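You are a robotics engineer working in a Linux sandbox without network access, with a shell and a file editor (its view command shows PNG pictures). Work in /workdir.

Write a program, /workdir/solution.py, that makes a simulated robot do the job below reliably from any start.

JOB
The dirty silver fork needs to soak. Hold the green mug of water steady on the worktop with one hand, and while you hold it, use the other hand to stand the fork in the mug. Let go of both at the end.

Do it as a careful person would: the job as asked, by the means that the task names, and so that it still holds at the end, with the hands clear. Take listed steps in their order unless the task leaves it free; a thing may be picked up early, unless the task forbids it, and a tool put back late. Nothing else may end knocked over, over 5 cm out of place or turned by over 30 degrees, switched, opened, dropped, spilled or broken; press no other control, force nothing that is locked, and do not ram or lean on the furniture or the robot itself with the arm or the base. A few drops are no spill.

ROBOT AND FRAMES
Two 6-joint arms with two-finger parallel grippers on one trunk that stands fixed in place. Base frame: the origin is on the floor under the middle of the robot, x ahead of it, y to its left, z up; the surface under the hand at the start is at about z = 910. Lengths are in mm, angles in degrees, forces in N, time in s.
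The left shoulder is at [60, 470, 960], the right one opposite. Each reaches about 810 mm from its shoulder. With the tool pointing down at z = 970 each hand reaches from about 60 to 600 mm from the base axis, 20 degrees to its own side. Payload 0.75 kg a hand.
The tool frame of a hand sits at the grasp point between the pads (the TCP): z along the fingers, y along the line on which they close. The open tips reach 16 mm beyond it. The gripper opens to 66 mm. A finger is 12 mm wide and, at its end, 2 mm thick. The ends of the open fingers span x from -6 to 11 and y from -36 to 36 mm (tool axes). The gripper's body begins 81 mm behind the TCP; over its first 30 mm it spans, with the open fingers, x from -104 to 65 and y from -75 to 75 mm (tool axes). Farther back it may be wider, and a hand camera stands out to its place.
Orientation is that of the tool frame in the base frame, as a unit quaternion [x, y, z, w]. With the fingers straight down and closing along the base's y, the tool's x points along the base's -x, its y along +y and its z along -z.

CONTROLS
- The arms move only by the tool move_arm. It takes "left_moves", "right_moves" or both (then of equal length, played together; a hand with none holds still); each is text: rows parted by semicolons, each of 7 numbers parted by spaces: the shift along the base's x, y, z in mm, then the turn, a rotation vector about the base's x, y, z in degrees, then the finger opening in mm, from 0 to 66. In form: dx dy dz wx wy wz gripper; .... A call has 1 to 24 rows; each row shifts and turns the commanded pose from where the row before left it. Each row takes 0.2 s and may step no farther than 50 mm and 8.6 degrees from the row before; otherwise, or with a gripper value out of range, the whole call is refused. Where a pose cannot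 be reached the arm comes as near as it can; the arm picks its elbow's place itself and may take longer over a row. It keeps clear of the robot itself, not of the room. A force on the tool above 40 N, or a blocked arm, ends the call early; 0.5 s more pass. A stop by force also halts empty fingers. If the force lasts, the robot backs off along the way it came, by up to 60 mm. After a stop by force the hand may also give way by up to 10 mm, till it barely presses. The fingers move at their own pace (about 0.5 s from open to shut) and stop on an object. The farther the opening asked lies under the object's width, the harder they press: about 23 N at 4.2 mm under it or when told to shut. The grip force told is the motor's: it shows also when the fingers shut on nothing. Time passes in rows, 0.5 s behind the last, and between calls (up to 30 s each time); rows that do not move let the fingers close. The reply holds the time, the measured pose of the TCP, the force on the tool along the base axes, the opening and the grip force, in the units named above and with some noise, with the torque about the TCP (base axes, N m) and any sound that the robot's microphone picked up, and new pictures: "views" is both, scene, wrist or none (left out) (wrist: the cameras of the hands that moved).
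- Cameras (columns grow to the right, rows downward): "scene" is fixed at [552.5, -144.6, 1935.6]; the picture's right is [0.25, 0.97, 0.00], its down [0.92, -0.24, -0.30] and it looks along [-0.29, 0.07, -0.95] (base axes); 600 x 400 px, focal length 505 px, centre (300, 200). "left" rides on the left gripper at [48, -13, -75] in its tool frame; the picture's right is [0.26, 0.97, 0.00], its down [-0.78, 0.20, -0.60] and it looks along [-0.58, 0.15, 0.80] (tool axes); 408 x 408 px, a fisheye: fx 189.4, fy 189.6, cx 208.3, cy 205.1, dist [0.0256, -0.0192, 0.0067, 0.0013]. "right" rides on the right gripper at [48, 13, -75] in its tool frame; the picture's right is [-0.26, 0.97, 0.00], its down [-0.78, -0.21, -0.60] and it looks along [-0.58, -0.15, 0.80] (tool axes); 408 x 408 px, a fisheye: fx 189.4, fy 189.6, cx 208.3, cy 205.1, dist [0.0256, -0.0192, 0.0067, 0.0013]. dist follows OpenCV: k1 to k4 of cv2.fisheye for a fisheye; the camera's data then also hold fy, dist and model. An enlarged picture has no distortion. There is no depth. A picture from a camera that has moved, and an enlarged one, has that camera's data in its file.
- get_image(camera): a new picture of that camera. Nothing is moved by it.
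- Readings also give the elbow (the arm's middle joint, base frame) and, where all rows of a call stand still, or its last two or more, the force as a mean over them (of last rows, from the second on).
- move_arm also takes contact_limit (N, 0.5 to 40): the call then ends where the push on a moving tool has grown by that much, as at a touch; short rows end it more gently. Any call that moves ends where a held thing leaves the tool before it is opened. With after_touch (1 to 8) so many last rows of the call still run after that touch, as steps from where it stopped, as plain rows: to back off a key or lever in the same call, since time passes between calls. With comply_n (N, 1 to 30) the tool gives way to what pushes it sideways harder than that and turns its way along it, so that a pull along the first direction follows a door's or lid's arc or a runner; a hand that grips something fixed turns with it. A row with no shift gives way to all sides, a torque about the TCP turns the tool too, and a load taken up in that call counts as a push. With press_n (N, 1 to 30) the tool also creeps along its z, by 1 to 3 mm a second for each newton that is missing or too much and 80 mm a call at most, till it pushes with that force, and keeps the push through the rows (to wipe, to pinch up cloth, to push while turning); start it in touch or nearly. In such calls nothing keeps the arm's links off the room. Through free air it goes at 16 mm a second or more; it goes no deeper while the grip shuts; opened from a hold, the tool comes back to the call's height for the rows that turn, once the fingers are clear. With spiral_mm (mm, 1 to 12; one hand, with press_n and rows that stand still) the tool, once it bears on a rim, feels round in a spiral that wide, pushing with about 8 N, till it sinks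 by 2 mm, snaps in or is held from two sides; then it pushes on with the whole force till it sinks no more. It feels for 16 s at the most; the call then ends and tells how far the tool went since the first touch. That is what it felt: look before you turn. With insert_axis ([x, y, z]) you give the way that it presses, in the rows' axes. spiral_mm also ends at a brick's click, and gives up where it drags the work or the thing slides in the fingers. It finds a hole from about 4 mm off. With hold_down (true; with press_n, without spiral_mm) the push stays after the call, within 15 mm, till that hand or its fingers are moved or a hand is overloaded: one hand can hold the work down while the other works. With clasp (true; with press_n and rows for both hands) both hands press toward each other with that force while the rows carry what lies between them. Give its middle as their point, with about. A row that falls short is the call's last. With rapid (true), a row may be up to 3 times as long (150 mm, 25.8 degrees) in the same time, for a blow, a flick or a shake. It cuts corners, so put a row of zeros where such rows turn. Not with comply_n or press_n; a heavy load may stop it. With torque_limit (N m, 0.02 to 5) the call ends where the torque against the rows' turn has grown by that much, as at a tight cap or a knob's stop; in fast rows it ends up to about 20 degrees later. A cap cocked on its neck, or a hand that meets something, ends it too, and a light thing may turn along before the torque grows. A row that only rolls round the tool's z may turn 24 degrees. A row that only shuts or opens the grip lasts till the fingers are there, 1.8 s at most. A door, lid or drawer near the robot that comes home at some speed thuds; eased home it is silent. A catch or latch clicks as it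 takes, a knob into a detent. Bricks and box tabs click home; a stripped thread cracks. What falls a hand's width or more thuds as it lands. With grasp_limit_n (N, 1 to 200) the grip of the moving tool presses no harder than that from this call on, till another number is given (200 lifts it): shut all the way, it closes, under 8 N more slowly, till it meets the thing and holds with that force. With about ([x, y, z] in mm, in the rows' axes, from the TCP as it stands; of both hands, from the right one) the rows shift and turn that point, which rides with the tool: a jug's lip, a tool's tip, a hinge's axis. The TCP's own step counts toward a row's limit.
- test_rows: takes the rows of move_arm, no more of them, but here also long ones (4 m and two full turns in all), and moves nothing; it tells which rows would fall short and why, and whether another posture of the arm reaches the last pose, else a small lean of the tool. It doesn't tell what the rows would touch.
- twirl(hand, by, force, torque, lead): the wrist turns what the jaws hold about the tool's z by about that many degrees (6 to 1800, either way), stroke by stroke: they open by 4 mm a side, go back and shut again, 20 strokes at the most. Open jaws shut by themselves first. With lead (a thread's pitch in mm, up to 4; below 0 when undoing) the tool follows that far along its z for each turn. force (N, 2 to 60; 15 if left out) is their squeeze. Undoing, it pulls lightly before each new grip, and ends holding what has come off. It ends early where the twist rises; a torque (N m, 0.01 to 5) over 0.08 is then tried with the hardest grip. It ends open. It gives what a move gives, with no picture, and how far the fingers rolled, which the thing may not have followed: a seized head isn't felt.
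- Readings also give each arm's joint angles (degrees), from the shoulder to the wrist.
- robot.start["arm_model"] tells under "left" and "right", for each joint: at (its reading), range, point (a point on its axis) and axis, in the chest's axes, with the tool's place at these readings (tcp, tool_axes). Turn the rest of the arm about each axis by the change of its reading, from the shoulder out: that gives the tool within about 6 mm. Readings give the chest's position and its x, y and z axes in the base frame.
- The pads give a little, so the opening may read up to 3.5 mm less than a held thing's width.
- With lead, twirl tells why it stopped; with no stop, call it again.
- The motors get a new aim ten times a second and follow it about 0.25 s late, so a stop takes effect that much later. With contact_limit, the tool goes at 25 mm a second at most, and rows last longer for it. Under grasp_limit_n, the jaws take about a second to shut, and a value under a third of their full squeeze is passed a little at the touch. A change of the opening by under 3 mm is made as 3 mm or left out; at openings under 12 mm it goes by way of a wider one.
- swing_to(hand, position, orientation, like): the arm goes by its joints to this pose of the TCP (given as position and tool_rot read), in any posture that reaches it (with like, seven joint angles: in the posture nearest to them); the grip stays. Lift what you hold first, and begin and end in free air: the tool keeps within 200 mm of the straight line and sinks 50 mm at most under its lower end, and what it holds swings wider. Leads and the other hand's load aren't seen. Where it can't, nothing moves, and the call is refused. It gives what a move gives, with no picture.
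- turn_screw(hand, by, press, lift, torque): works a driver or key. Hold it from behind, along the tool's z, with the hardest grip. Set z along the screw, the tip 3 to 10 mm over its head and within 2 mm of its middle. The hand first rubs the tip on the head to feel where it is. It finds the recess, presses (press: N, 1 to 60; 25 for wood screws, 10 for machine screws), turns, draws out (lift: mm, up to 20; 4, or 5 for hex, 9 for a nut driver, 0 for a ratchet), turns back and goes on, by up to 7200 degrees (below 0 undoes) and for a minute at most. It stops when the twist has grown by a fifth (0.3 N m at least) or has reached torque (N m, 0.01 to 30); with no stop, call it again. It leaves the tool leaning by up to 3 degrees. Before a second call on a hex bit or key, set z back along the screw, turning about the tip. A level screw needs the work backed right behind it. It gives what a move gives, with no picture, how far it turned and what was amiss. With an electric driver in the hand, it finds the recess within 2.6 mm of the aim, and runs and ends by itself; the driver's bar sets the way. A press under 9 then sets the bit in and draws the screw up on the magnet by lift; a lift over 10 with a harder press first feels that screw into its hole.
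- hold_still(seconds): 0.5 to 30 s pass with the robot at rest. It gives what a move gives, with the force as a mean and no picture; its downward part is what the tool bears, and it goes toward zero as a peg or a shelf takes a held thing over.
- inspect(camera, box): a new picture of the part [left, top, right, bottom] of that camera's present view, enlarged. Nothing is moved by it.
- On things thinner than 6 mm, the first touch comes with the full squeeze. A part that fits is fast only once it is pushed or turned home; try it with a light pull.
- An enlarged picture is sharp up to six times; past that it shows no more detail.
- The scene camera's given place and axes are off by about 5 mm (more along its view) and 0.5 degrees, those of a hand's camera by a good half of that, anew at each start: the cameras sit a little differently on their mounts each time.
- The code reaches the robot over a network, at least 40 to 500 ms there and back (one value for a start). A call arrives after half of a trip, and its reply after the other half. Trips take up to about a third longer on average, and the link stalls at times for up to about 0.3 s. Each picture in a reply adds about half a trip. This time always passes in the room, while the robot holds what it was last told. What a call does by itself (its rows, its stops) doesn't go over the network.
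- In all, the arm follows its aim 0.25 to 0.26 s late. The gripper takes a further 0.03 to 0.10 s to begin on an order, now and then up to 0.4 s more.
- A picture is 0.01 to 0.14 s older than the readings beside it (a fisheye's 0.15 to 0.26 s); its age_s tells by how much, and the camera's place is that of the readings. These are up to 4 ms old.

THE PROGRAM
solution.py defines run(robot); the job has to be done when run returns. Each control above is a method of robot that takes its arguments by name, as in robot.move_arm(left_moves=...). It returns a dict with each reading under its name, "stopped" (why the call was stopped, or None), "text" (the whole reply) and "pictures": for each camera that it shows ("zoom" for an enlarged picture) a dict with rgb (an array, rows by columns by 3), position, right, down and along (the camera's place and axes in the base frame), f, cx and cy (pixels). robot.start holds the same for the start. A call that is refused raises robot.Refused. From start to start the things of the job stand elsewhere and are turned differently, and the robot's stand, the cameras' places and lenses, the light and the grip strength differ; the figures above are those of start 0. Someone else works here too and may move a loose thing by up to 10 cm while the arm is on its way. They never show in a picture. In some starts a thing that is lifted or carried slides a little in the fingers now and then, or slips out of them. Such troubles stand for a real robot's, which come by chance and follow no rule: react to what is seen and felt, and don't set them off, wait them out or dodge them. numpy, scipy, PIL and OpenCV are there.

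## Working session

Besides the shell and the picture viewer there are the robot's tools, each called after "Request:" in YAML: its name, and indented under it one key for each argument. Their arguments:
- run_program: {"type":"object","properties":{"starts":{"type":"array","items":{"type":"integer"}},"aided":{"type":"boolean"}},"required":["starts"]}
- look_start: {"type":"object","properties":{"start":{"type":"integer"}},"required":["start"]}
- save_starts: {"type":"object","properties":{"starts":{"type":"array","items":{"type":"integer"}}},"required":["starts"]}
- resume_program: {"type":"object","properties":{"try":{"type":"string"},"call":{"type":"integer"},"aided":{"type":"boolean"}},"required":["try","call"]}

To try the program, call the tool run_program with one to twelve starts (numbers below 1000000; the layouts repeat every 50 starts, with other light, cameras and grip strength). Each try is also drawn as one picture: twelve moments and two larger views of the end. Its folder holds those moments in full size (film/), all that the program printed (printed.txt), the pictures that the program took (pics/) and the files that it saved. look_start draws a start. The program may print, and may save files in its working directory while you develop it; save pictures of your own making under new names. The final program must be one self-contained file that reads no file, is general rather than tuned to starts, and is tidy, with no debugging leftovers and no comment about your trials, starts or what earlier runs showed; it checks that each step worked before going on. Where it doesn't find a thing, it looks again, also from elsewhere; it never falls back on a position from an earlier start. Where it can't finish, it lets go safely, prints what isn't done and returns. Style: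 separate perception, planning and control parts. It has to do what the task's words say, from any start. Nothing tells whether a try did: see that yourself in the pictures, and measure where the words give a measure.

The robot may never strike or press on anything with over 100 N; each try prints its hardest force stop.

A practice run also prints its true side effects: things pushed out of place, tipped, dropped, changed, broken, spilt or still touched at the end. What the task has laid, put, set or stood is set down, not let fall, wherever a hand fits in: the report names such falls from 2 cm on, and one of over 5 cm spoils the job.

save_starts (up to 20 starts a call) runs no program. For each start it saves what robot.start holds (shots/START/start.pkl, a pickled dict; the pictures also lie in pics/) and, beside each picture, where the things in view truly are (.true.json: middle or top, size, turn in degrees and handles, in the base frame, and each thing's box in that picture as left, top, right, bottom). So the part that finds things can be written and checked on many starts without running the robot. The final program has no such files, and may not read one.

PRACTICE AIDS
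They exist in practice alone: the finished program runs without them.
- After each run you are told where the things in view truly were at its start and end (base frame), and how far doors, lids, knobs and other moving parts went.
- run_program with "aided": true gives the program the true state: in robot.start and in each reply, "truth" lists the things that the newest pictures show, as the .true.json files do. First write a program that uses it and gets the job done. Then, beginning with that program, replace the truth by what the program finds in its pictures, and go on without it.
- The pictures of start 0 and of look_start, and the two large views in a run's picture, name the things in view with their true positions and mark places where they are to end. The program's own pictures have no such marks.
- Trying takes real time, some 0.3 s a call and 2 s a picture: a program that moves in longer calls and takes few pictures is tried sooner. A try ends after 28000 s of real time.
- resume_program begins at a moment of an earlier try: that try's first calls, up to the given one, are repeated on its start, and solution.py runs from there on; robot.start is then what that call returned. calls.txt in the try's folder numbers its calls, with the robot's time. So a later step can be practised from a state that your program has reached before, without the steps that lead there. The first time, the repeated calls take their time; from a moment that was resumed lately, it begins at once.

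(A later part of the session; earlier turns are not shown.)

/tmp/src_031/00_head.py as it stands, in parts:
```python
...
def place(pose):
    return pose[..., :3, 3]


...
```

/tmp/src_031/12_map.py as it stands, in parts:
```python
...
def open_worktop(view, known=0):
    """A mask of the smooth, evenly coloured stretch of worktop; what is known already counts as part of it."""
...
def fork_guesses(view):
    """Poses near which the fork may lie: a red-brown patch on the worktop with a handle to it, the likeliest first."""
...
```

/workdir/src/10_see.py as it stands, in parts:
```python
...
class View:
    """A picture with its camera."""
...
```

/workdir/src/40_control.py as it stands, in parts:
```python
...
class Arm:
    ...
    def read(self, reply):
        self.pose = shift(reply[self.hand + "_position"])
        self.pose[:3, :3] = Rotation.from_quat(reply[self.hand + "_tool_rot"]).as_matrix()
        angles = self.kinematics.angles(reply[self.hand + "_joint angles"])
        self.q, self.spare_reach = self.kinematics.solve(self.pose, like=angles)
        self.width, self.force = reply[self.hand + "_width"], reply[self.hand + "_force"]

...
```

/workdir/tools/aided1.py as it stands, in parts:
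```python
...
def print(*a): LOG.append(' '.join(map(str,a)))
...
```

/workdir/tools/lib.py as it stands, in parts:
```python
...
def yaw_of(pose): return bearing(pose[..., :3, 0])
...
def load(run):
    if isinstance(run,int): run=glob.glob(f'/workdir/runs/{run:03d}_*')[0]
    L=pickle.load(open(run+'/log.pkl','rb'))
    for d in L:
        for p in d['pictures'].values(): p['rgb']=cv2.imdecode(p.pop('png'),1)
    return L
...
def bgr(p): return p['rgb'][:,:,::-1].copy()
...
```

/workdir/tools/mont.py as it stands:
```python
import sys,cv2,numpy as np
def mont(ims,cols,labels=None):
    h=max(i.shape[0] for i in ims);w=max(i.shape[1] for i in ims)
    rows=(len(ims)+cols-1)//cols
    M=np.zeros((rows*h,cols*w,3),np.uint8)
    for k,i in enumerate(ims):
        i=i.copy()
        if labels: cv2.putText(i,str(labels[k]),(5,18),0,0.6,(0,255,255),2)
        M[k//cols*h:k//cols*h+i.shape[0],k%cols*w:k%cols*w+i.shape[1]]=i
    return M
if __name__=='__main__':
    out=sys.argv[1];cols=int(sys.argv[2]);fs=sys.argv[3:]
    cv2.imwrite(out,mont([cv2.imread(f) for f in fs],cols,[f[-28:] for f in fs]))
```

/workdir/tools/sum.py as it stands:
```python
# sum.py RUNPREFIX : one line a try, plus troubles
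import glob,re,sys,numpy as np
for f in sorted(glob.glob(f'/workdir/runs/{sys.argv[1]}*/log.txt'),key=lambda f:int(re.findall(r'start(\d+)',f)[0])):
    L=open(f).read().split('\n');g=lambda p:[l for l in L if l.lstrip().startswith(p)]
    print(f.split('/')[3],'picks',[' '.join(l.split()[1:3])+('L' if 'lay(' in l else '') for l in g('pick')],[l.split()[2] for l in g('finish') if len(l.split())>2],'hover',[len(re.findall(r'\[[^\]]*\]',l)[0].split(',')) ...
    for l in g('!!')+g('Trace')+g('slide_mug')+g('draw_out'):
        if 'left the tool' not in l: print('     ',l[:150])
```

Request:
run_program:
  starts: [182,185,186,138,139,150,174,175,179,107,202,134]
  aided: true

```text
start 182: the program ran to its end; ended at 155 s after 76 calls; force stops 0; side effects: none; picture: runs/033_start182/film.png
truly, at the start (base frame, mm): dirty mug middle [443.0, 138.0, 957.0], turned -10.0 degrees; dirty fork middle [367.0, 25.0, 921.0], turned -15.0 degrees; mug coffee top [425.0, 141.0, 917.0], turned -10.0 degrees; dirty spoon middle [400.0, -282.0, 919.0], turned -90.0 degrees; dirty mug middle [590.0, 312.0, 963.0], turned -90.0 degrees; dishwasher program dial middle [290.0, 129.0, 777.0], turned to 0.0 degrees (shut 0.0, open 240.0); round trivet middle [588.0, 326.0, 913.0], turned -90.0 degrees; cereal bowl middle [635.0, -625.0, 944.0], turned -90.0 degrees; sink stopper middle [335.0, 571.0, 918.0], turned -105.0 degrees; top drawer middle [512.0, -512.0, 779.0], slid to 0.0 (shut 0.0, open 475.0); cucumber end middle [651.0, -625.0, 924.0], turned -90.0 degrees
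truly, at the end (base frame, mm): dirty mug middle [442.0, 141.0, 957.0], turned -6.0 degrees; dirty fork middle [449.0, 152.0, 998.0], turned -162.0 degrees; mug coffee top [424.0, 143.0, 917.0], turned -6.0 degrees; sink stopper middle [335.0, 571.0, 918.0], turned -105.0 degrees; dirty spoon middle [400.0, -282.0, 919.0], turned -90.0 degrees; dirty mug middle [590.0, 312.0, 963.0], turned -90.0 degrees; round trivet middle [588.0, 326.0, 913.0], turned -90.0 degrees
truly, parts that move: dishwasher program dial turns from 0 (shut) to 240 (open) degrees: 0 at the start, 0 to 0 on the way, 0 at the end; top drawer slides from 0 (shut) to 475 (open) mm: 0 at the start, 0 to 0 on the way, 0 at the end; disposer button slides from 0 (shut) to 6 (open) mm: -0 at the start, -0 to -0 on the way, -0 at the end
Done: the fork stands in the mug, and both hands are clear.

start 185: the program ran to its end; ended at 109 s after 58 calls; force stops 0; side effects: none; picture: runs/033_start185/film.png
truly, at the start (base frame, mm): dirty mug middle [489.0, 110.0, 957.0], turned 133.0 degrees; dirty fork middle [508.0, -130.0, 921.0], turned 162.0 degrees; mug coffee top [501.0, 97.0, 917.0], turned 133.0 degrees; dishwasher program dial middle [340.0, 129.0, 777.0], turned to 0.0 degrees (shut 0.0, open 240.0); dirty spoon middle [450.0, -300.0, 919.0], turned -90.0 degrees; dirty mug middle [640.0, 312.0, 963.0], turned -90.0 degrees; round trivet middle [638.0, 326.0, 913.0], turned -90.0 degrees
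truly, at the end (base frame, mm): dirty mug middle [489.0, 111.0, 957.0], turned 132.0 degrees; dirty fork middle [481.0, 117.0, 999.0], turned -29.0 degrees; mug coffee top [501.0, 97.0, 917.0], turned 132.0 degrees; sink stopper middle [385.0, 571.0, 918.0], turned -105.0 degrees; dirty spoon middle [450.0, -300.0, 919.0], turned -90.0 degrees; dirty mug middle [640.0, 312.0, 963.0], turned -90.0 degrees
truly, parts that move: dishwasher program dial turns from 0 (shut) to 240 (open) degrees: 0 at the start, 0 to 0 on the way, 0 at the end; dishwasher start button slides from 0 (shut) to 2 (open) mm: -0 at the start, -0 to -0 on the way, -0 at the end; dishwasher power button slides from 0 (shut) to 2 (open) mm: -0 at the start, -0 to -0 on the way, -0 at the end; top drawer slides from 0 (shut) to 475 (open) mm: 0 at the start, 0 to 0 on the way, 0 at the end
Done: the fork stands in the mug, and both hands are clear.

start 186: the program ran to its end; ended at 123 s after 61 calls; force stops 0; side effects: none; picture: runs/033_start186/film.png
truly, at the start (base frame, mm): dirty mug middle [427.0, 299.0, 957.0], turned 58.0 degrees; dirty fork middle [579.0, -37.0, 921.0], turned 60.0 degrees; mug coffee top [417.0, 284.0, 917.0], turned 58.0 degrees; dirty spoon middle [400.0, -237.0, 919.0], turned -90.0 degrees; dirty mug middle [590.0, 362.0, 963.0], turned -90.0 degrees; round trivet middle [588.0, 376.0, 913.0], turned -90.0 degrees; dishwasher program dial middle [290.0, 179.0, 777.0], turned to 0.0 degrees (shut 0.0, open 240.0); sink stopper middle [335.0, 621.0, 918.0], turned -105.0 degrees; cereal bowl middle [635.0, -575.0, 944.0], turned -90.0 degrees; top drawer middle [512.0, -462.0, 779.0], slid to 0.0 (shut 0.0, open 475.0);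 cucumber end middle [651.0, -575.0, 924.0], turned -90.0 degrees; dirty tumbler middle [590.0, -715.0, 956.0], turned -90.0 degrees
truly, at the end (base frame, mm): dirty mug middle [427.0, 299.0, 957.0], turned 56.0 degrees; dirty fork middle [402.0, 260.0, 996.0], turned 59.0 degrees; mug coffee top [417.0, 284.0, 917.0], turned 56.0 degrees; dirty spoon middle [400.0, -237.0, 919.0], turned -90.0 degrees; sink stopper middle [335.0, 621.0, 918.0], turned -105.0 degrees; dirty mug middle [590.0, 362.0, 963.0], turned -90.0 degrees; round trivet middle [588.0, 376.0, 913.0], turned -90.0 degrees
truly, parts that move: dishwasher program dial turns from 0 (shut) to 240 (open) degrees: 0 at the start, 0 to 0 on the way, 0 at the end; top drawer slides from 0 (shut) to 475 (open) mm: 0 at the start, 0 to 0 on the way, 0 at the end; disposer button slides from 0 (shut) to 6 (open) mm: -0 at the start, -0 to -0 on the way, -0 at the end
Done: the fork stands in the mug, and both hands are clear.

start 138: the program ran to its end; ended at 127 s after 59 calls; force stops 0; side effects: none; picture: runs/033_start138/film.png
truly, at the start (base frame, mm): dirty mug middle [328.0, 271.0, 957.0], turned 160.0 degrees; dirty fork middle [462.0, 37.0, 921.0], turned 15.0 degrees; mug coffee top [345.0, 265.0, 917.0], turned 160.0 degrees; dirty spoon middle [350.0, -217.0, 919.0], turned -90.0 degrees; dirty mug middle [540.0, 362.0, 963.0], turned -90.0 degrees; cereal bowl middle [585.0, -575.0, 944.0], turned -90.0 degrees; round trivet middle [538.0, 376.0, 913.0], turned -90.0 degrees; cucumber end middle [601.0, -575.0, 924.0], turned -90.0 degrees; dirty tumbler middle [540.0, -715.0, 956.0], turned -90.0 degrees; top drawer middle [462.0, -462.0, 779.0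], slid to 0.0 (shut 0.0, open 475.0); sink stopper middle [285.0, 621.0, 918.0], turned -105.0 degrees; dirty dinner plate middle [625.0, -355.0, 922.0], turned -90.0 degrees
truly, at the end (base frame, mm): dirty mug middle [328.0, 273.0, 957.0], turned 157.0 degrees; dirty fork middle [328.0, 243.0, 996.0], turned 52.0 degrees; mug coffee top [345.0, 266.0, 917.0], turned 157.0 degrees; dirty mug middle [540.0, 362.0, 963.0], turned -90.0 degrees; sink stopper middle [285.0, 621.0, 918.0], turned -105.0 degrees; dirty spoon middle [350.0, -217.0, 919.0], turned -90.0 degrees; round trivet middle [538.0, 376.0, 913.0], turned -90.0 degrees; cereal bowl middle [585.0, -575.0, 944.0], turned -90.0 degrees; carrot end middle [573.0, -559.0, 924.0], turned -90.0 degrees; carrot end middle [571.0, -590.0, 924.0], turned -90.0 degrees; cucumber end middle [601.0, -575.0, 924.0], turned -90.0 degrees
truly, parts that move: top drawer slides from 0 (shut) to 475 (open) mm: 0 at the start, 0 to 0 on the way, 0 at the end; disposer button slides from 0 (shut) to 6 (open) mm: -0 at the start, -0 to -0 on the way, -0 at the end
Done: the fork stands in the mug, and both hands are clear.

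start 139: the program ran to its end; ended at 121 s after 60 calls; force stops 0; side effects: none; picture: runs/033_start139/film.png
truly, at the start (base frame, mm): dirty mug middle [389.0, 104.0, 957.0], turned -172.0 degrees; dirty fork middle [416.0, -34.0, 921.0], turned 1.0 degrees; mug coffee top [407.0, 106.0, 917.0], turned -172.0 degrees; dirty mug middle [540.0, 362.0, 963.0], turned -90.0 degrees; round trivet middle [538.0, 376.0, 913.0], turned -90.0 degrees; dirty spoon middle [386.0, -350.0, 919.0], turned -90.0 degrees
truly, at the end (base frame, mm): dirty mug middle [389.0, 103.0, 957.0], turned -172.0 degrees; dirty fork middle [411.0, 78.0, 996.0], turned 98.0 degrees; mug coffee top [407.0, 106.0, 917.0], turned -172.0 degrees; dirty spoon middle [386.0, -350.0, 919.0], turned -90.0 degrees; dirty mug middle [540.0, 362.0, 963.0], turned -90.0 degrees; sink stopper middle [285.0, 621.0, 918.0], turned -105.0 degrees; round trivet middle [538.0, 376.0, 913.0], turned -90.0 degrees; carrot end middle [573.0, -559.0, 924.0], turned -90.0 degrees; cereal bowl middle [585.0, -575.0, 944.0], turned -90.0 degrees; carrot end middle [571.0, -590.0, 924.0], turned -90.0 degrees; cucumber end middle [601.0, -575.0, 924.0], turned -90.0 degrees
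truly, parts that move: wall cupboard light button slides from 0 (shut) to 2 (open) mm: -0 at the start, -0 to -0 on the way, -0 at the end; disposer button slides from 0 (shut) to 6 (open) mm: -0 at the start, -0 to -0 on the way, -0 at the end
Done: the fork stands in the mug, and both hands are clear.

start 150: the program ran to its end; ended at 193 s after 102 calls; force stops 0; side effects: none; picture: runs/033_start150/film.png
truly, at the start (base frame, mm): dirty mug middle [410.0, 220.0, 957.0], turned -43.0 degrees; dirty fork middle [447.0, -51.0, 921.0], turned -40.0 degrees; dirty spoon middle [400.0, -283.0, 919.0], turned -90.0 degrees; dirty mug middle [590.0, 362.0, 963.0], turned -90.0 degrees; round trivet middle [588.0, 376.0, 913.0], turned -90.0 degrees; dishwasher program dial middle [290.0, 179.0, 777.0], turned to 0.0 degrees (shut 0.0, open 240.0); sink stopper middle [335.0, 621.0, 918.0], turned -105.0 degrees; carrot end middle [623.0, -559.0, 924.0], turned -90.0 degrees; cereal bowl middle [635.0, -575.0, 944.0], turned -90.0 degrees; carrot end middle [621.0, -590.0, 924.0], turned -90.0 degrees; top drawer middle [512.0, -462.0, 779.0], slid to 0.0 (shut 0.0, open 475.0); cucumber end middle [651.0, -575.0, 924.0], turned -90.0 degrees; dirty tumbler middle [590.0, -715.0, 956.0], turned -90.0 degrees
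truly, at the end (base frame, mm): dirty mug middle [410.0, 221.0, 957.0], turned -41.0 degrees; dirty fork middle [392.0, 261.0, 997.0], turned -80.0 degrees; mug coffee top [396.0, 233.0, 917.0], turned -41.0 degrees; dirty spoon middle [400.0, -283.0, 919.0], turned -90.0 degrees; sink stopper middle [335.0, 621.0, 918.0], turned -105.0 degrees; dirty mug middle [590.0, 362.0, 963.0], turned -90.0 degrees; round trivet middle [588.0, 376.0, 913.0], turned -90.0 degrees
truly, parts that move: dishwasher program dial turns from 0 (shut) to 240 (open) degrees: 0 at the start, 0 to 0 on the way, 0 at the end; top drawer slides from 0 (shut) to 475 (open) mm: 0 at the start, 0 to 0 on the way, 0 at the end; disposer button slides from 0 (shut) to 6 (open) mm: -0 at the start, -0 to -0 on the way, -0 at the end; dishwasher power button slides from 0 (shut) to 2 (open) mm: -0 at the start, -0 to -0 on the way, -0 at the end
Done: the fork stands in the mug, and both hands are clear.

start 174: the program ran to its end; ended at 177 s after 89 calls; force stops 0; side effects: none; picture: runs/033_start174/film.png
truly, at the start (base frame, mm): dirty mug middle [527.0, 10.0, 957.0], turned -151.0 degrees; dirty fork middle [436.0, -239.0, 921.0], turned -113.0 degrees; mug coffee top [543.0, 19.0, 917.0], turned -151.0 degrees; sink stopper middle [285.0, 471.0, 918.0], turned -105.0 degrees; dirty spoon middle [350.0, -391.0, 919.0], turned -90.0 degrees; dirty mug middle [540.0, 212.0, 963.0], turned -90.0 degrees; round trivet middle [538.0, 226.0, 913.0], turned -90.0 degrees
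truly, at the end (base frame, mm): dirty mug middle [528.0, 12.0, 957.0], turned -145.0 degrees; dirty fork middle [513.0, 43.0, 1007.0], turned -33.0 degrees; mug coffee top [542.0, 22.0, 917.0], turned -145.0 degrees; dirty spoon middle [350.0, -391.0, 919.0], turned -90.0 degrees; sink stopper middle [285.0, 471.0, 918.0], turned -105.0 degrees; dirty mug middle [540.0, 212.0, 963.0], turned -90.0 degrees; dirty dinner plate middle [625.0, -505.0, 922.0], turned -90.0 degrees; tap spout middle [716.0, 649.0, 1225.0], turned to 50.0 degrees (shut -50.0, open 50.0)
truly, parts that move: tap spout turns from -50 (shut) to 50 (open) degrees: 50 at the start, 50 to 50 on the way, 50 at the end; disposer button slides from 0 (shut) to 6 (open) mm: -0 at the start, -0 to -0 on the way, -0 at the end
Done: the fork stands in the mug, and both hands are clear.

start 175: the program ran to its end; ended at 303 s after 140 calls; force stops 0; side effects: none; picture: runs/033_start175/film.png
truly, at the start (base frame, mm): dirty mug middle [472.0, 110.0, 957.0], turned 2.0 degrees; dirty fork middle [375.0, -15.0, 921.0], turned -147.0 degrees; mug coffee top [454.0, 109.0, 917.0], turned 2.0 degrees; dirty spoon middle [317.0, -300.0, 919.0], turned -90.0 degrees; dishwasher program dial middle [240.0, 229.0, 777.0], turned to 0.0 degrees (shut 0.0, open 240.0); dirty mug middle [540.0, 412.0, 963.0], turned -90.0 degrees
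truly, at the end (base frame, mm): dirty mug middle [472.0, 110.0, 957.0], turned 2.0 degrees; dirty fork middle [375.0, -15.0, 921.0], turned -147.0 degrees; mug coffee top [454.0, 109.0, 917.0], turned 2.0 degrees; dirty spoon middle [317.0, -300.0, 919.0], turned -90.0 degrees; dirty mug middle [540.0, 412.0, 963.0], turned -90.0 degrees; round trivet middle [538.0, 426.0, 913.0], turned -90.0 degrees; sink stopper middle [285.0, 671.0, 918.0], turned -105.0 degrees; cereal bowl middle [585.0, -525.0, 944.0], turned -90.0 degrees; carrot end middle [573.0, -509.0, 924.0], turned -90.0 degrees; carrot end middle [571.0, -540.0, 924.0], turned -90.0 degrees; cucumber end middle [601.0, -525.0, 924.0], turned -90.0 degrees; dirty tumbler middle [540.0, -665.0, 956.0], turned -90.0 degrees
truly, parts that move: dishwasher program dial turns from 0 (shut) to 240 (open) degrees: 0 at the start, 0 to 0 on the way, 0 at the end; wall cupboard light button slides from 0 (shut) to 2 (open) mm: -0 at the start, -0 to -0 on the way, -0 at the end; top drawer slides from 0 (shut) to 475 (open) mm: 0 at the start, 0 to 0 on the way, 0 at the end; dishwasher start button slides from 0 (shut) to 2 (open) mm: -0 at the start, -0 to -0 on the way, -0 at the end; dishwasher power button slides from 0 (shut) to 2 (open) mm: -0 at the start, -0 to -0 on the way, -0 at the end
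Not done: the fork isn't known to stand in the mug, as the fork isn't to be seen.

start 179: the program ran to its end; ended at 178 s after 86 calls; force stops 0; side effects: none; picture: runs/033_start179/film.png
truly, at the start (base frame, mm): dirty mug middle [476.0, 69.0, 957.0], turned -97.0 degrees; dirty fork middle [529.0, -152.0, 921.0], turned 81.0 degrees; mug coffee top [478.0, 87.0, 917.0], turned -97.0 degrees; dirty mug middle [540.0, 212.0, 963.0], turned -90.0 degrees; round trivet middle [538.0, 226.0, 913.0], turned -90.0 degrees; dishwasher program dial middle [240.0, 29.0, 777.0], turned to 0.0 degrees (shut 0.0, open 240.0); sink stopper middle [285.0, 471.0, 918.0], turned -105.0 degrees; dirty spoon middle [350.0, -397.0, 919.0], turned -90.0 degrees
truly, at the end (base frame, mm): dirty mug middle [475.0, 68.0, 957.0], turned -99.0 degrees; dirty fork middle [452.0, 99.0, 996.0], turned -28.0 degrees; mug coffee top [477.0, 86.0, 917.0], turned -99.0 degrees; sink stopper middle [285.0, 471.0, 918.0], turned -105.0 degrees; dirty spoon middle [350.0, -397.0, 919.0], turned -90.0 degrees; dirty mug middle [540.0, 212.0, 963.0], turned -90.0 degrees; tap spout middle [716.0, 649.0, 1225.0], turned to 50.0 degrees (shut -50.0, open 50.0); round trivet middle [538.0, 226.0, 913.0], turned -90.0 degrees
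truly, parts that move: dishwasher program dial turns from 0 (shut) to 240 (open) degrees: 0 at the start, 0 to 0 on the way, 0 at the end; tap spout turns from -50 (shut) to 50 (open) degrees: 50 at the start, 50 to 50 on the way, 50 at the end; disposer button slides from 0 (shut) to 6 (open) mm: -0 at the start, -0 to -0 on the way, -0 at the end
Done: the fork stands in the mug, and both hands are clear.

start 107: the program ran to its end; ended at 158 s after 81 calls; force stops 0; side effects: none; picture: runs/033_start107/film.png
truly, at the start (base frame, mm): dirty mug middle [462.0, 145.0, 957.0], turned 42.0 degrees; dirty fork middle [460.0, -114.0, 921.0], turned -132.0 degrees; mug coffee top [449.0, 133.0, 917.0], turned 42.0 degrees; dirty mug middle [540.0, 312.0, 963.0], turned -90.0 degrees; round trivet middle [538.0, 326.0, 913.0], turned -90.0 degrees; dishwasher program dial middle [240.0, 129.0, 777.0], turned to 0.0 degrees (shut 0.0, open 240.0); dirty spoon middle [265.0, -400.0, 919.0], turned -90.0 degrees
truly, at the end (base frame, mm): dirty mug middle [460.0, 138.0, 957.0], turned 33.0 degrees; dirty fork middle [443.0, 100.0, 996.0], turned 87.0 degrees; mug coffee top [445.0, 128.0, 917.0], turned 33.0 degrees; dirty spoon middle [265.0, -400.0, 919.0], turned -90.0 degrees; dirty mug middle [540.0, 312.0, 963.0], turned -90.0 degrees; round trivet middle [538.0, 326.0, 913.0], turned -90.0 degrees; carrot end middle [573.0, -609.0, 924.0], turned -90.0 degrees; cereal bowl middle [585.0, -625.0, 944.0], turned -90.0 degrees; dirty dinner plate middle [625.0, -405.0, 922.0], turned -90.0 degrees; carrot end middle [571.0, -640.0, 924.0], turned -90.0 degrees
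truly, parts that move: dishwasher program dial turns from 0 (shut) to 240 (open) degrees: 0 at the start, 0 to 0 on the way, 0 at the end; disposer button slides from 0 (shut) to 6 (open) mm: -0 at the start, -0 to -0 on the way, -0 at the end; top drawer slides from 0 (shut) to 475 (open) mm: 0 at the start, 0 to 0 on the way, 0 at the end
Done: the fork stands in the mug, and both hands are clear.

start 202: the program ran to its end; ended at 254 s after 140 calls; force stops 0; side effects: none; picture: runs/033_start202/film.png
truly, at the start (base frame, mm): dirty mug middle [582.0, 194.0, 957.0], turned -90.0 degrees; dirty fork middle [455.0, 37.0, 921.0], turned 173.0 degrees; mug coffee top [582.0, 212.0, 917.0], turned -90.0 degrees; dirty spoon middle [400.0, -243.0, 919.0], turned -90.0 degrees; dirty mug middle [590.0, 362.0, 963.0], turned -90.0 degrees; round trivet middle [588.0, 376.0, 913.0], turned -90.0 degrees; cereal bowl middle [635.0, -575.0, 944.0], turned -90.0 degrees; dishwasher program dial middle [290.0, 179.0, 777.0], turned to 0.0 degrees (shut 0.0, open 240.0); sink stopper middle [335.0, 621.0, 918.0], turned -105.0 degrees; top drawer middle [512.0, -462.0, 779.0], slid to 0.0 (shut 0.0, open 475.0); cucumber end middle [651.0, -575.0, 924.0], turned -90.0 degrees; dirty tumbler middle [590.0, -715.0, 956.0], turned -90.0 degrees
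truly, at the end (base frame, mm): dirty mug middle [580.0, 194.0, 957.0], turned -87.0 degrees; dirty fork middle [423.0, -70.0, 921.0], turned 119.0 degrees; mug coffee top [580.0, 212.0, 917.0], turned -87.0 degrees; sink stopper middle [335.0, 621.0, 918.0], turned -105.0 degrees; dirty spoon middle [400.0, -243.0, 919.0], turned -90.0 degrees; dirty mug middle [590.0, 362.0, 963.0], turned -90.0 degrees; round trivet middle [588.0, 376.0, 913.0], turned -90.0 degrees
truly, parts that move: dishwasher program dial turns from 0 (shut) to 240 (open) degrees: 0 at the start, 0 to 0 on the way, 0 at the end; top drawer slides from 0 (shut) to 475 (open) mm: 0 at the start, 0 to 0 on the way, 0 at the end; disposer button slides from 0 (shut) to 6 (open) mm: -0 at the start, -0 to -0 on the way, -0 at the end; soap pump slides from 0 (shut) to 14 (open) mm: -0 at the start, -0 to -0 on the way, -0 at the end; soap pump collar turns from 0 (shut) to 70 (open) degrees: 0 at the start, 0 to 0 on the way, 0 at the end
Not done: the fork isn't known to stand in the mug, as no grip on the fork lets it be stood in the mug.

start 134: the program ran to its end; ended at 159 s after 81 calls; force stops 0; side effects: none; picture: runs/033_start134/film.png
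truly, at the start (base frame, mm): dirty mug middle [314.0, 86.0, 957.0], turned 63.0 degrees; dirty fork middle [472.0, -68.0, 921.0], turned 164.0 degrees; mug coffee top [306.0, 70.0, 917.0], turned 63.0 degrees; dishwasher program dial middle [240.0, 129.0, 777.0], turned to 0.0 degrees (shut 0.0, open 240.0); dirty mug middle [540.0, 312.0, 963.0], turned -90.0 degrees; dirty spoon middle [296.0, -400.0, 919.0], turned -90.0 degrees; round trivet middle [538.0, 326.0, 913.0], turned -90.0 degrees
truly, at the end (base frame, mm): dirty mug middle [314.0, 86.0, 957.0], turned 63.0 degrees; dirty fork middle [301.0, 42.0, 997.0], turned 75.0 degrees; mug coffee top [306.0, 70.0, 917.0], turned 63.0 degrees; dirty spoon middle [296.0, -400.0, 919.0], turned -90.0 degrees; sink stopper middle [285.0, 571.0, 918.0], turned -105.0 degrees; dirty mug middle [540.0, 312.0, 963.0], turned -90.0 degrees; round trivet middle [538.0, 326.0, 913.0], turned -90.0 degrees; carrot end middle [573.0, -609.0, 924.0], turned -90.0 degrees; cereal bowl middle [585.0, -625.0, 944.0], turned -90.0 degrees
truly, parts that move: dishwasher program dial turns from 0 (shut) to 240 (open) degrees: 0 at the start, 0 to 0 on the way, 0 at the end; disposer button slides from 0 (shut) to 6 (open) mm: -0 at the start, -0 to -0 on the way, -0 at the end
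Done: the fork stands in the mug, and both hands are clear.
```

```bash
cd /workdir; python3 tools/sum.py 033 | cut -c1-200 | uniq; head -30 runs/033_start175/log.txt | cut -c1-160; grep -v '^    \(mug\|fork\|held\)' runs/033_start202/log.txt | cut -c1-170 | head -30
```

```text
033_start107 picks ['5.1 rightL', '3.2 right'] ['W'] hover [3] ['[10.  2. -1.]'] stand [] calls 111 real 315 clock 157.2
033_start134 picks ['2.0 rightL', '0.1 right'] ['H'] hover [3] ['[-9. -6. 12.]'] stand [] calls 111 real 313 clock 158.3
033_start138 picks ['0.5 right'] ['H'] hover [3] ['[  5. -12. -12.]'] stand [] calls 80 real 237 clock 125.0
033_start139 picks ['0.1 right'] ['H'] hover [3] ['[-12.   5.   3.]'] stand [] calls 81 real 233 clock 120.0
033_start150 picks ['2.3 left'] ['T', 'T', 'T'] hover [3, 3, 3] ['[-8. -2.  1.]', '[-8. -1. -0.]', '[-15.   1.  -9.]'] stand [] calls 139 real 370 clock 192.6
      !! hold_mug the mug has been moved | F 410 221 1136 y153 t79 z1038 M 396 232 y-43
      !! hold_mug the mug has been moved | F 406 221 1138 y151 t79 z1040 M 396 232 y-43
      draw_out [ 17. -14.   0.]
033_start174 picks ['2.2 rightL', '1.6 left'] ['H'] hover [3] ['[-5. -8.  1.]'] stand [] calls 119 real 339 clock 176.2
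033_start175 picks ['4.5 rightL'] [] hover [] [] stand [] calls 176 real 485 clock 303.2
      !! survey the fork isn't to be seen | F 375 -15 921 y-147 t0 z910 M 453 109 y2
      !! take_fork the fork isn't where it was | F 375 -15 921 y-147 t0 z910 M 453 109 y2
      !! survey the fork isn't to be seen | F 375 -15 921 y-147 t0 z910 M 453 109 y2
033_start179 picks ['4.5 rightL', '0.1 left'] ['H'] hover [3] ['[ 7. 10. -7.]'] stand [] calls 116 real 347 clock 177.0
      draw_out [ 5. 21.  0.]
033_start182 picks ['2.7 left', '2.7 left'] ['T'] hover [3] ['[ 9. -2.  8.]'] stand [] calls 105 real 291 clock 153.7
      !! take_fork the fork slipped out of the fingers | F 366 27 921 y-15 t0 z910 M 424 141 y-9
033_start185 picks ['2.2 right'] ['H'] hover [3] ['[-12.   2.  -3.]'] stand [] calls 79 real 218 clock 108.5
033_start186 picks ['2.0 right'] ['H'] hover [3] ['[6. 3. 7.]'] stand [] calls 82 real 243 clock 121.9
      draw_out [-22. -38.  -0.]
033_start202 picks ['11.1 leftL', '9.2 leftL', '7.5 right'] ['W'] hover [3, 6] ['[  4. -37. -16.]'] stand [] calls 219 real 558 clock 229.9
      !! slide_mug the left arm was stopped | F 455 37 921 y173 t0 z910 M 581 208 y-84
      !! lower_fork the right arm fell short | F 546 171 1008 y79 t94 z910 M 579 212 y-87
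    mug [6] [-52, 0, 0, 0, 0, 1] 0.63 1.22  
    fork [8] [20, -22, 0, 0, 0, 8] 0.25 0.02 0.0  
    fork [10] [12, 17, 10, 25, -96, 4] 0.37 0.0 3.0  
    fork [12] [4, 1, 0, 0, 0, 4] 0.26 0.01 0.0  
    fork [19] [7, -8, 10, -98, 17, -7] 0.33 0.06 2.0  
    fork [21] [28, -10, 0, 0, 0, -1] 0.23 0.01 0.0  
!! survey the fork isn't to be seen | F 375 -15 921 y-147 t0 z910 M 453 109 y2
    mug [33] [-52, 0, 0, 0, 0, 1] 0.63 1.21  
    fork [35] [6, -10, 0, 0, 0, -6] 0.19 0.02 0.0  
    fork [37] [0, 2, 0, 0, 0, 4] 0.27 0.01 0.0  
    fork [44] [5, -9, 10, -97, 20, -3] 0.33 0.06 2.0  
!! survey the fork isn't to be seen | F 375 -15 921 y-147 t0 z910 M 453 109 y2
    mug [56] [-52, 0, 0, 0, 0, 1] 0.63 1.23  
    fork [58] [19, -23, 0, 0, 0, 6] 0.27 0.01 0.0  
    fork [60] [2, -2, 0, 0, 0, 1] 0.2 0.01 0.0  
    fork [67] [26, -11, 0, 0, 0, -5] 0.27 0.01 0.0  
!! survey the fork isn't to be seen | F 375 -15 921 y-147 t0 z910 M 453 109 y2
    mug [79] [-52, 0, 0, 0, 0, 1] 0.63 1.22  
    fork [81] [15, -24, 0, 0, 0, 5] 0.27 0.02 0.0  
    fork [88] [6, -9, 10, -97, 20, -4] 0.33 0.06 2.0  
    fork [90] [-2, -7, 0, 0, 0, 2] 0.35 0.01 0.0  
    fork [97] [9, -21, 0, 0, 0, -11] 0.64 0.19 0.0  
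    mug [94] [0, -1, 0, 0, 0, 2] 0.26 1.1  
    mug [95] [75, -12, 0, 0, 0, -10] 0.32 -0.36  
    mug [96] [-31, 0, 0, 0, 0, 4] 0.37 0.22  
survey fork(460 -49 910 y-146) lie0 mug(455 108 910 y1) front 236.0 | F 375 -15 921 y-147 t0 z910 M 453 109 y2
pick 4.5 right lay(380 -150 910 y160) x-19 pitch 120 cant 0 cam -1
    fork [105] [-50, 43, -11, -1, 2, 10] 0.33 0.01 0.0  
!! take_fork the fork isn't where it was | F 375 -15 921 y-147 t0 z910 M 453 109 y2
    mug [112] [-52, 0, 0, 0, 0, 1] 0.63 1.23  
survey fork(462 36 910 y173) lie0 mug(588 213 910 y-90) front 292.0 | F 455 37 921 y173 t0 z910 M 582 212 y-89
pick 11.1 left lay(350 0 910 y100) x-19 pitch 120 cant 0 cam -1
hold_mug w 12.5 | F 455 37 921 y173 t0 z910 M 583 210 y-84
!! stop left 27 stopped in row 13 (left hand): the held thing left the tool; the commanded pose is now the q [ -40.   37.   53.   15.   65. -112.]
!! slide_mug the left arm was stopped | F 455 37 921 y173 t0 z910 M 581 208 y-84
survey fork(462 36 910 y173) lie0 mug(587 208 910 y-84) front 292.0 | F 455 37 921 y173 t0 z910 M 581 208 y-84
pick 9.2 left lay(380 0 910 y119) x-19 pitch 120 cant 0 cam -1
    touch True moved [ 0. -0. -6.  0. -0. -0.] above limit 24 w 35.3
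take_fork w 7.2 | F 456 40 966 y173 t0 z955 M 581 208 y-84
    touch True moved [  1.  -1. -18.  -0.  -1.   0.] above limit 27 w 6.8
lay_fork | F 382 -9 921 y120 t0 z910 M 581 208 y-84
survey fork(389 -10 910 y120) lie0 mug(586 208 910 y-84) front 292.0 | F 382 -9 921 y120 t0 z910 M 581 208 y-84
pick 7.5 right  x-70 pitch 62 cant 0 cam -1
    touch True moved [ 1.  0. -8.  1.  0. -0.] above limit 19 w 33.4
take_fork w 9.5 | F 382 -8 966 y121 t1 z954 M 581 208 y-84
find_mug_again (587 208 910 y-84) | F 382 -8 966 y121 t1 z955 M 581 208 y-84
finish 7.1 W facing -120
    raised_fork [101, 105, 108] [30, -27, -11, -4, 1, 0] [0.43, 0.53, 0.27] [0.02, 0.04, 0.01] tips [ 616.  179. 1036.] | F 559 144 1123 y52 t111 z1028 M 582 207 y-82
    raised_fork [101, 105, 108, 114, 117, 120] [4, -37, -16, -9, 12, -1] [0.23, 0.46, 0.13, 0.33, 0.4, 0.21] [-0.06, 0.09, 0.02, 0.08, 0.03, 0.01] tips [ 590.  169. 1030.
approach_mug err [  4. -37. -16.]
hold_mug w 4.9 | F 560 144 1120 y51 t111 z1025 M 579 210 y-88
!! lower_fork the right arm fell short | F 546 171 1008 y79 t94 z910 M 579 212 y-87
find_mug_again (585 213 910 y-87) | F 545 172 1008 y66 t94 z910 M 579 212 y-87
finish None
    touch True moved [  1.   1. -12.   1.  -2.  -0.] above limit 34 w 5.3
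lay_fork | F 423 -70 921 y119 t0 z910 M 579 212 y-87
survey fork(429 -70 910 y119) lie0 mug(585 213 910 y-87) front 292.0 | F 423 -70 921 y119 t0 z910 M 579 212 y-87
survey fork(429 -70 910 y119) lie0 mug(585 213 910 y-87) front 292.0 | F 423 -70 921 y119 t0 z910 M 579 212 y-87
survey fork(429 -70 910 y119) lie0 mug(585 213 910 y-87) front 292.0 | F 423 -70 921 y119 t0 z910 M 579 212 y-87
survey fork(429 -70 910 y119) lie0 mug(585 213 910 y-87) front 292.0 | F 423 -70 921 y119 t0 z910 M 579 212 y-87
```

```bash
cd /workdir && cat > /tmp/f175.py <<'EOF'
exec(open('/workdir/tools/lib.py').read())
L=load('/workdir/runs/033_start175')
g=[(i,d) for i,d in enumerate(L) if d['call']=='get_image'][:6]
ims=[];lab=[]
for i,d in g:
    c,p=list(d['pictures'].items())[0];v=View(p);im=bgr(p);m=open_worktop(v)
    gs=fork_guesses(v);print(i,c,[(place(x)[:2].round(),round(yaw_of(x))) for x in gs])
    im2=im.copy();im2[m==0]//=3
    if i<6:
        ims+=[im,im2];lab+=[str(i),'']
cv2.imwrite('/workdir/view/v.png',np.vstack([cv2.resize(np.hstack(ims[:2]),(1632,544)),np.hstack(ims[2:])]))
EOF
python3 /tmp/f175.py
```

```text
3 scene []
4 left [(array([464.,  44.]), 88), (array([467.,  50.]), -76)]
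5 right [(array([ 485., -343.]), -52)]
16 scene []
17 left [(array([503., 115.]), -8), (array([603., 152.]), -88)]
18 right []
```

View /workdir/view/v.png

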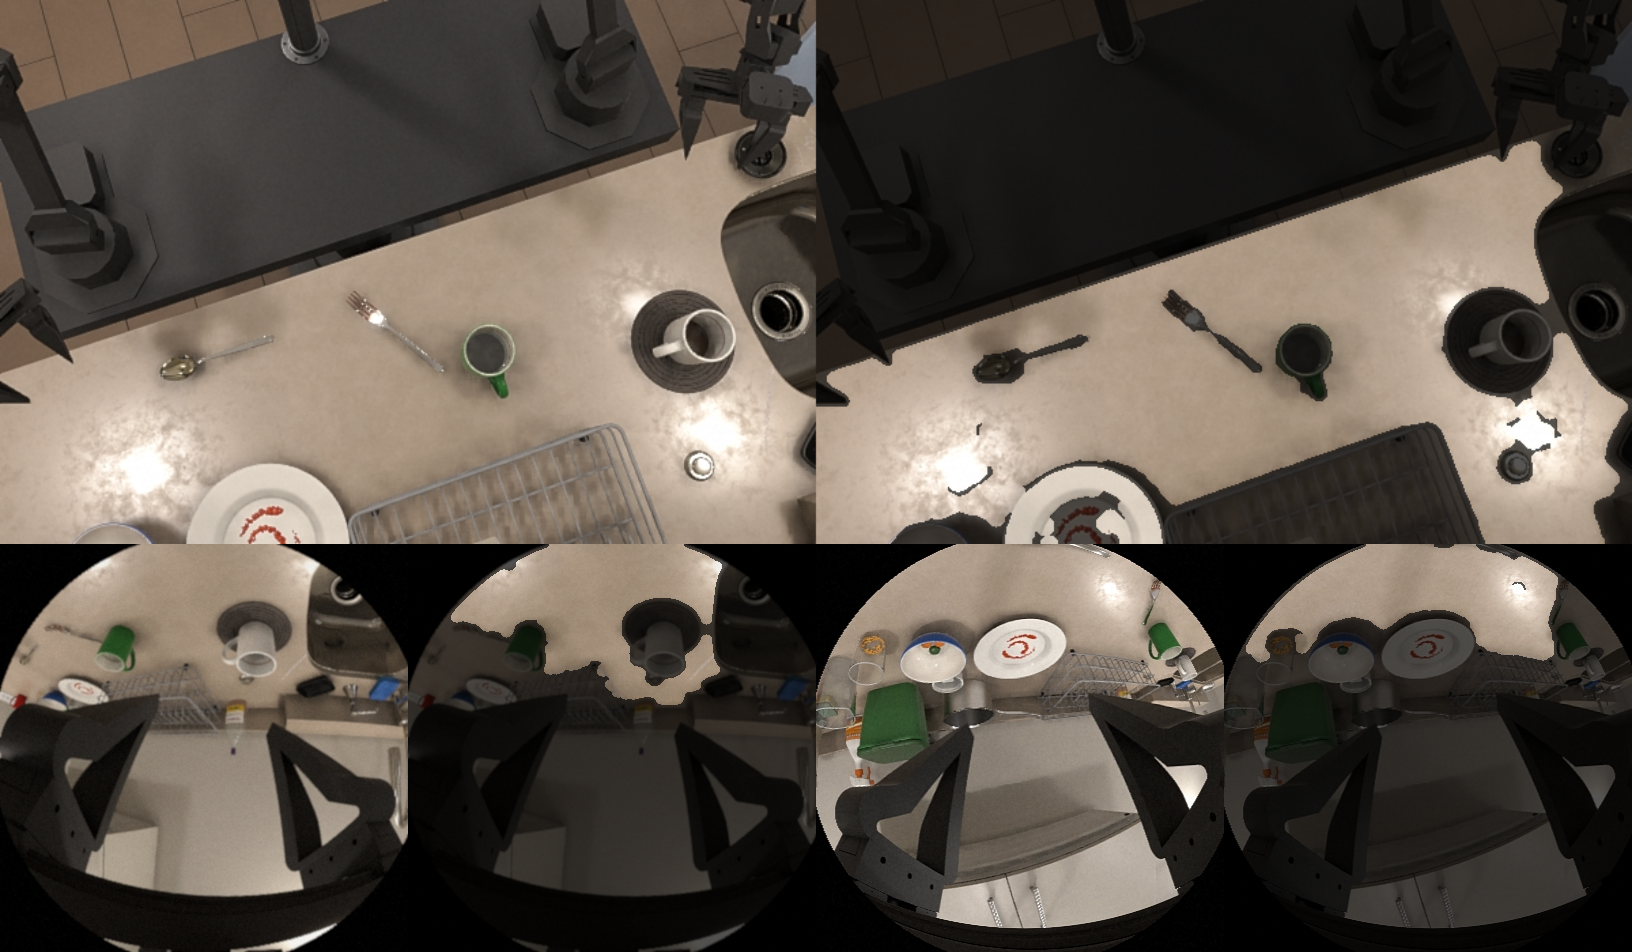

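```bash
cd /workdir && ls && wc -l src/*.py && cat /tmp/rnd1.txt | tail -5
```

```text
pics
runs
shots
solution.py
src
start0
tools
view
  206 src/00_head.py
  285 src/10_see.py
  113 src/12_map.py
  101 src/20_eyes.py
  115 src/30_kin.py
  345 src/31_plan.py
  132 src/40_control.py
  326 src/50_job.py
 1623 total
27 [537. -13.] -52 [ 337. -139.] 37 3.4 None 2
22 [355.  84.] -150 [560. -72.] -154 2.6 None 2
37 [515. 185.] -87 [ 526. -105.] 73 3.5 None 1
29 [468.  88.] -18 [ 534. -193.] 123 5.8 None 2
28 [563.  13.] 22 [ 470. -163.] 59 2.2 None 1
```

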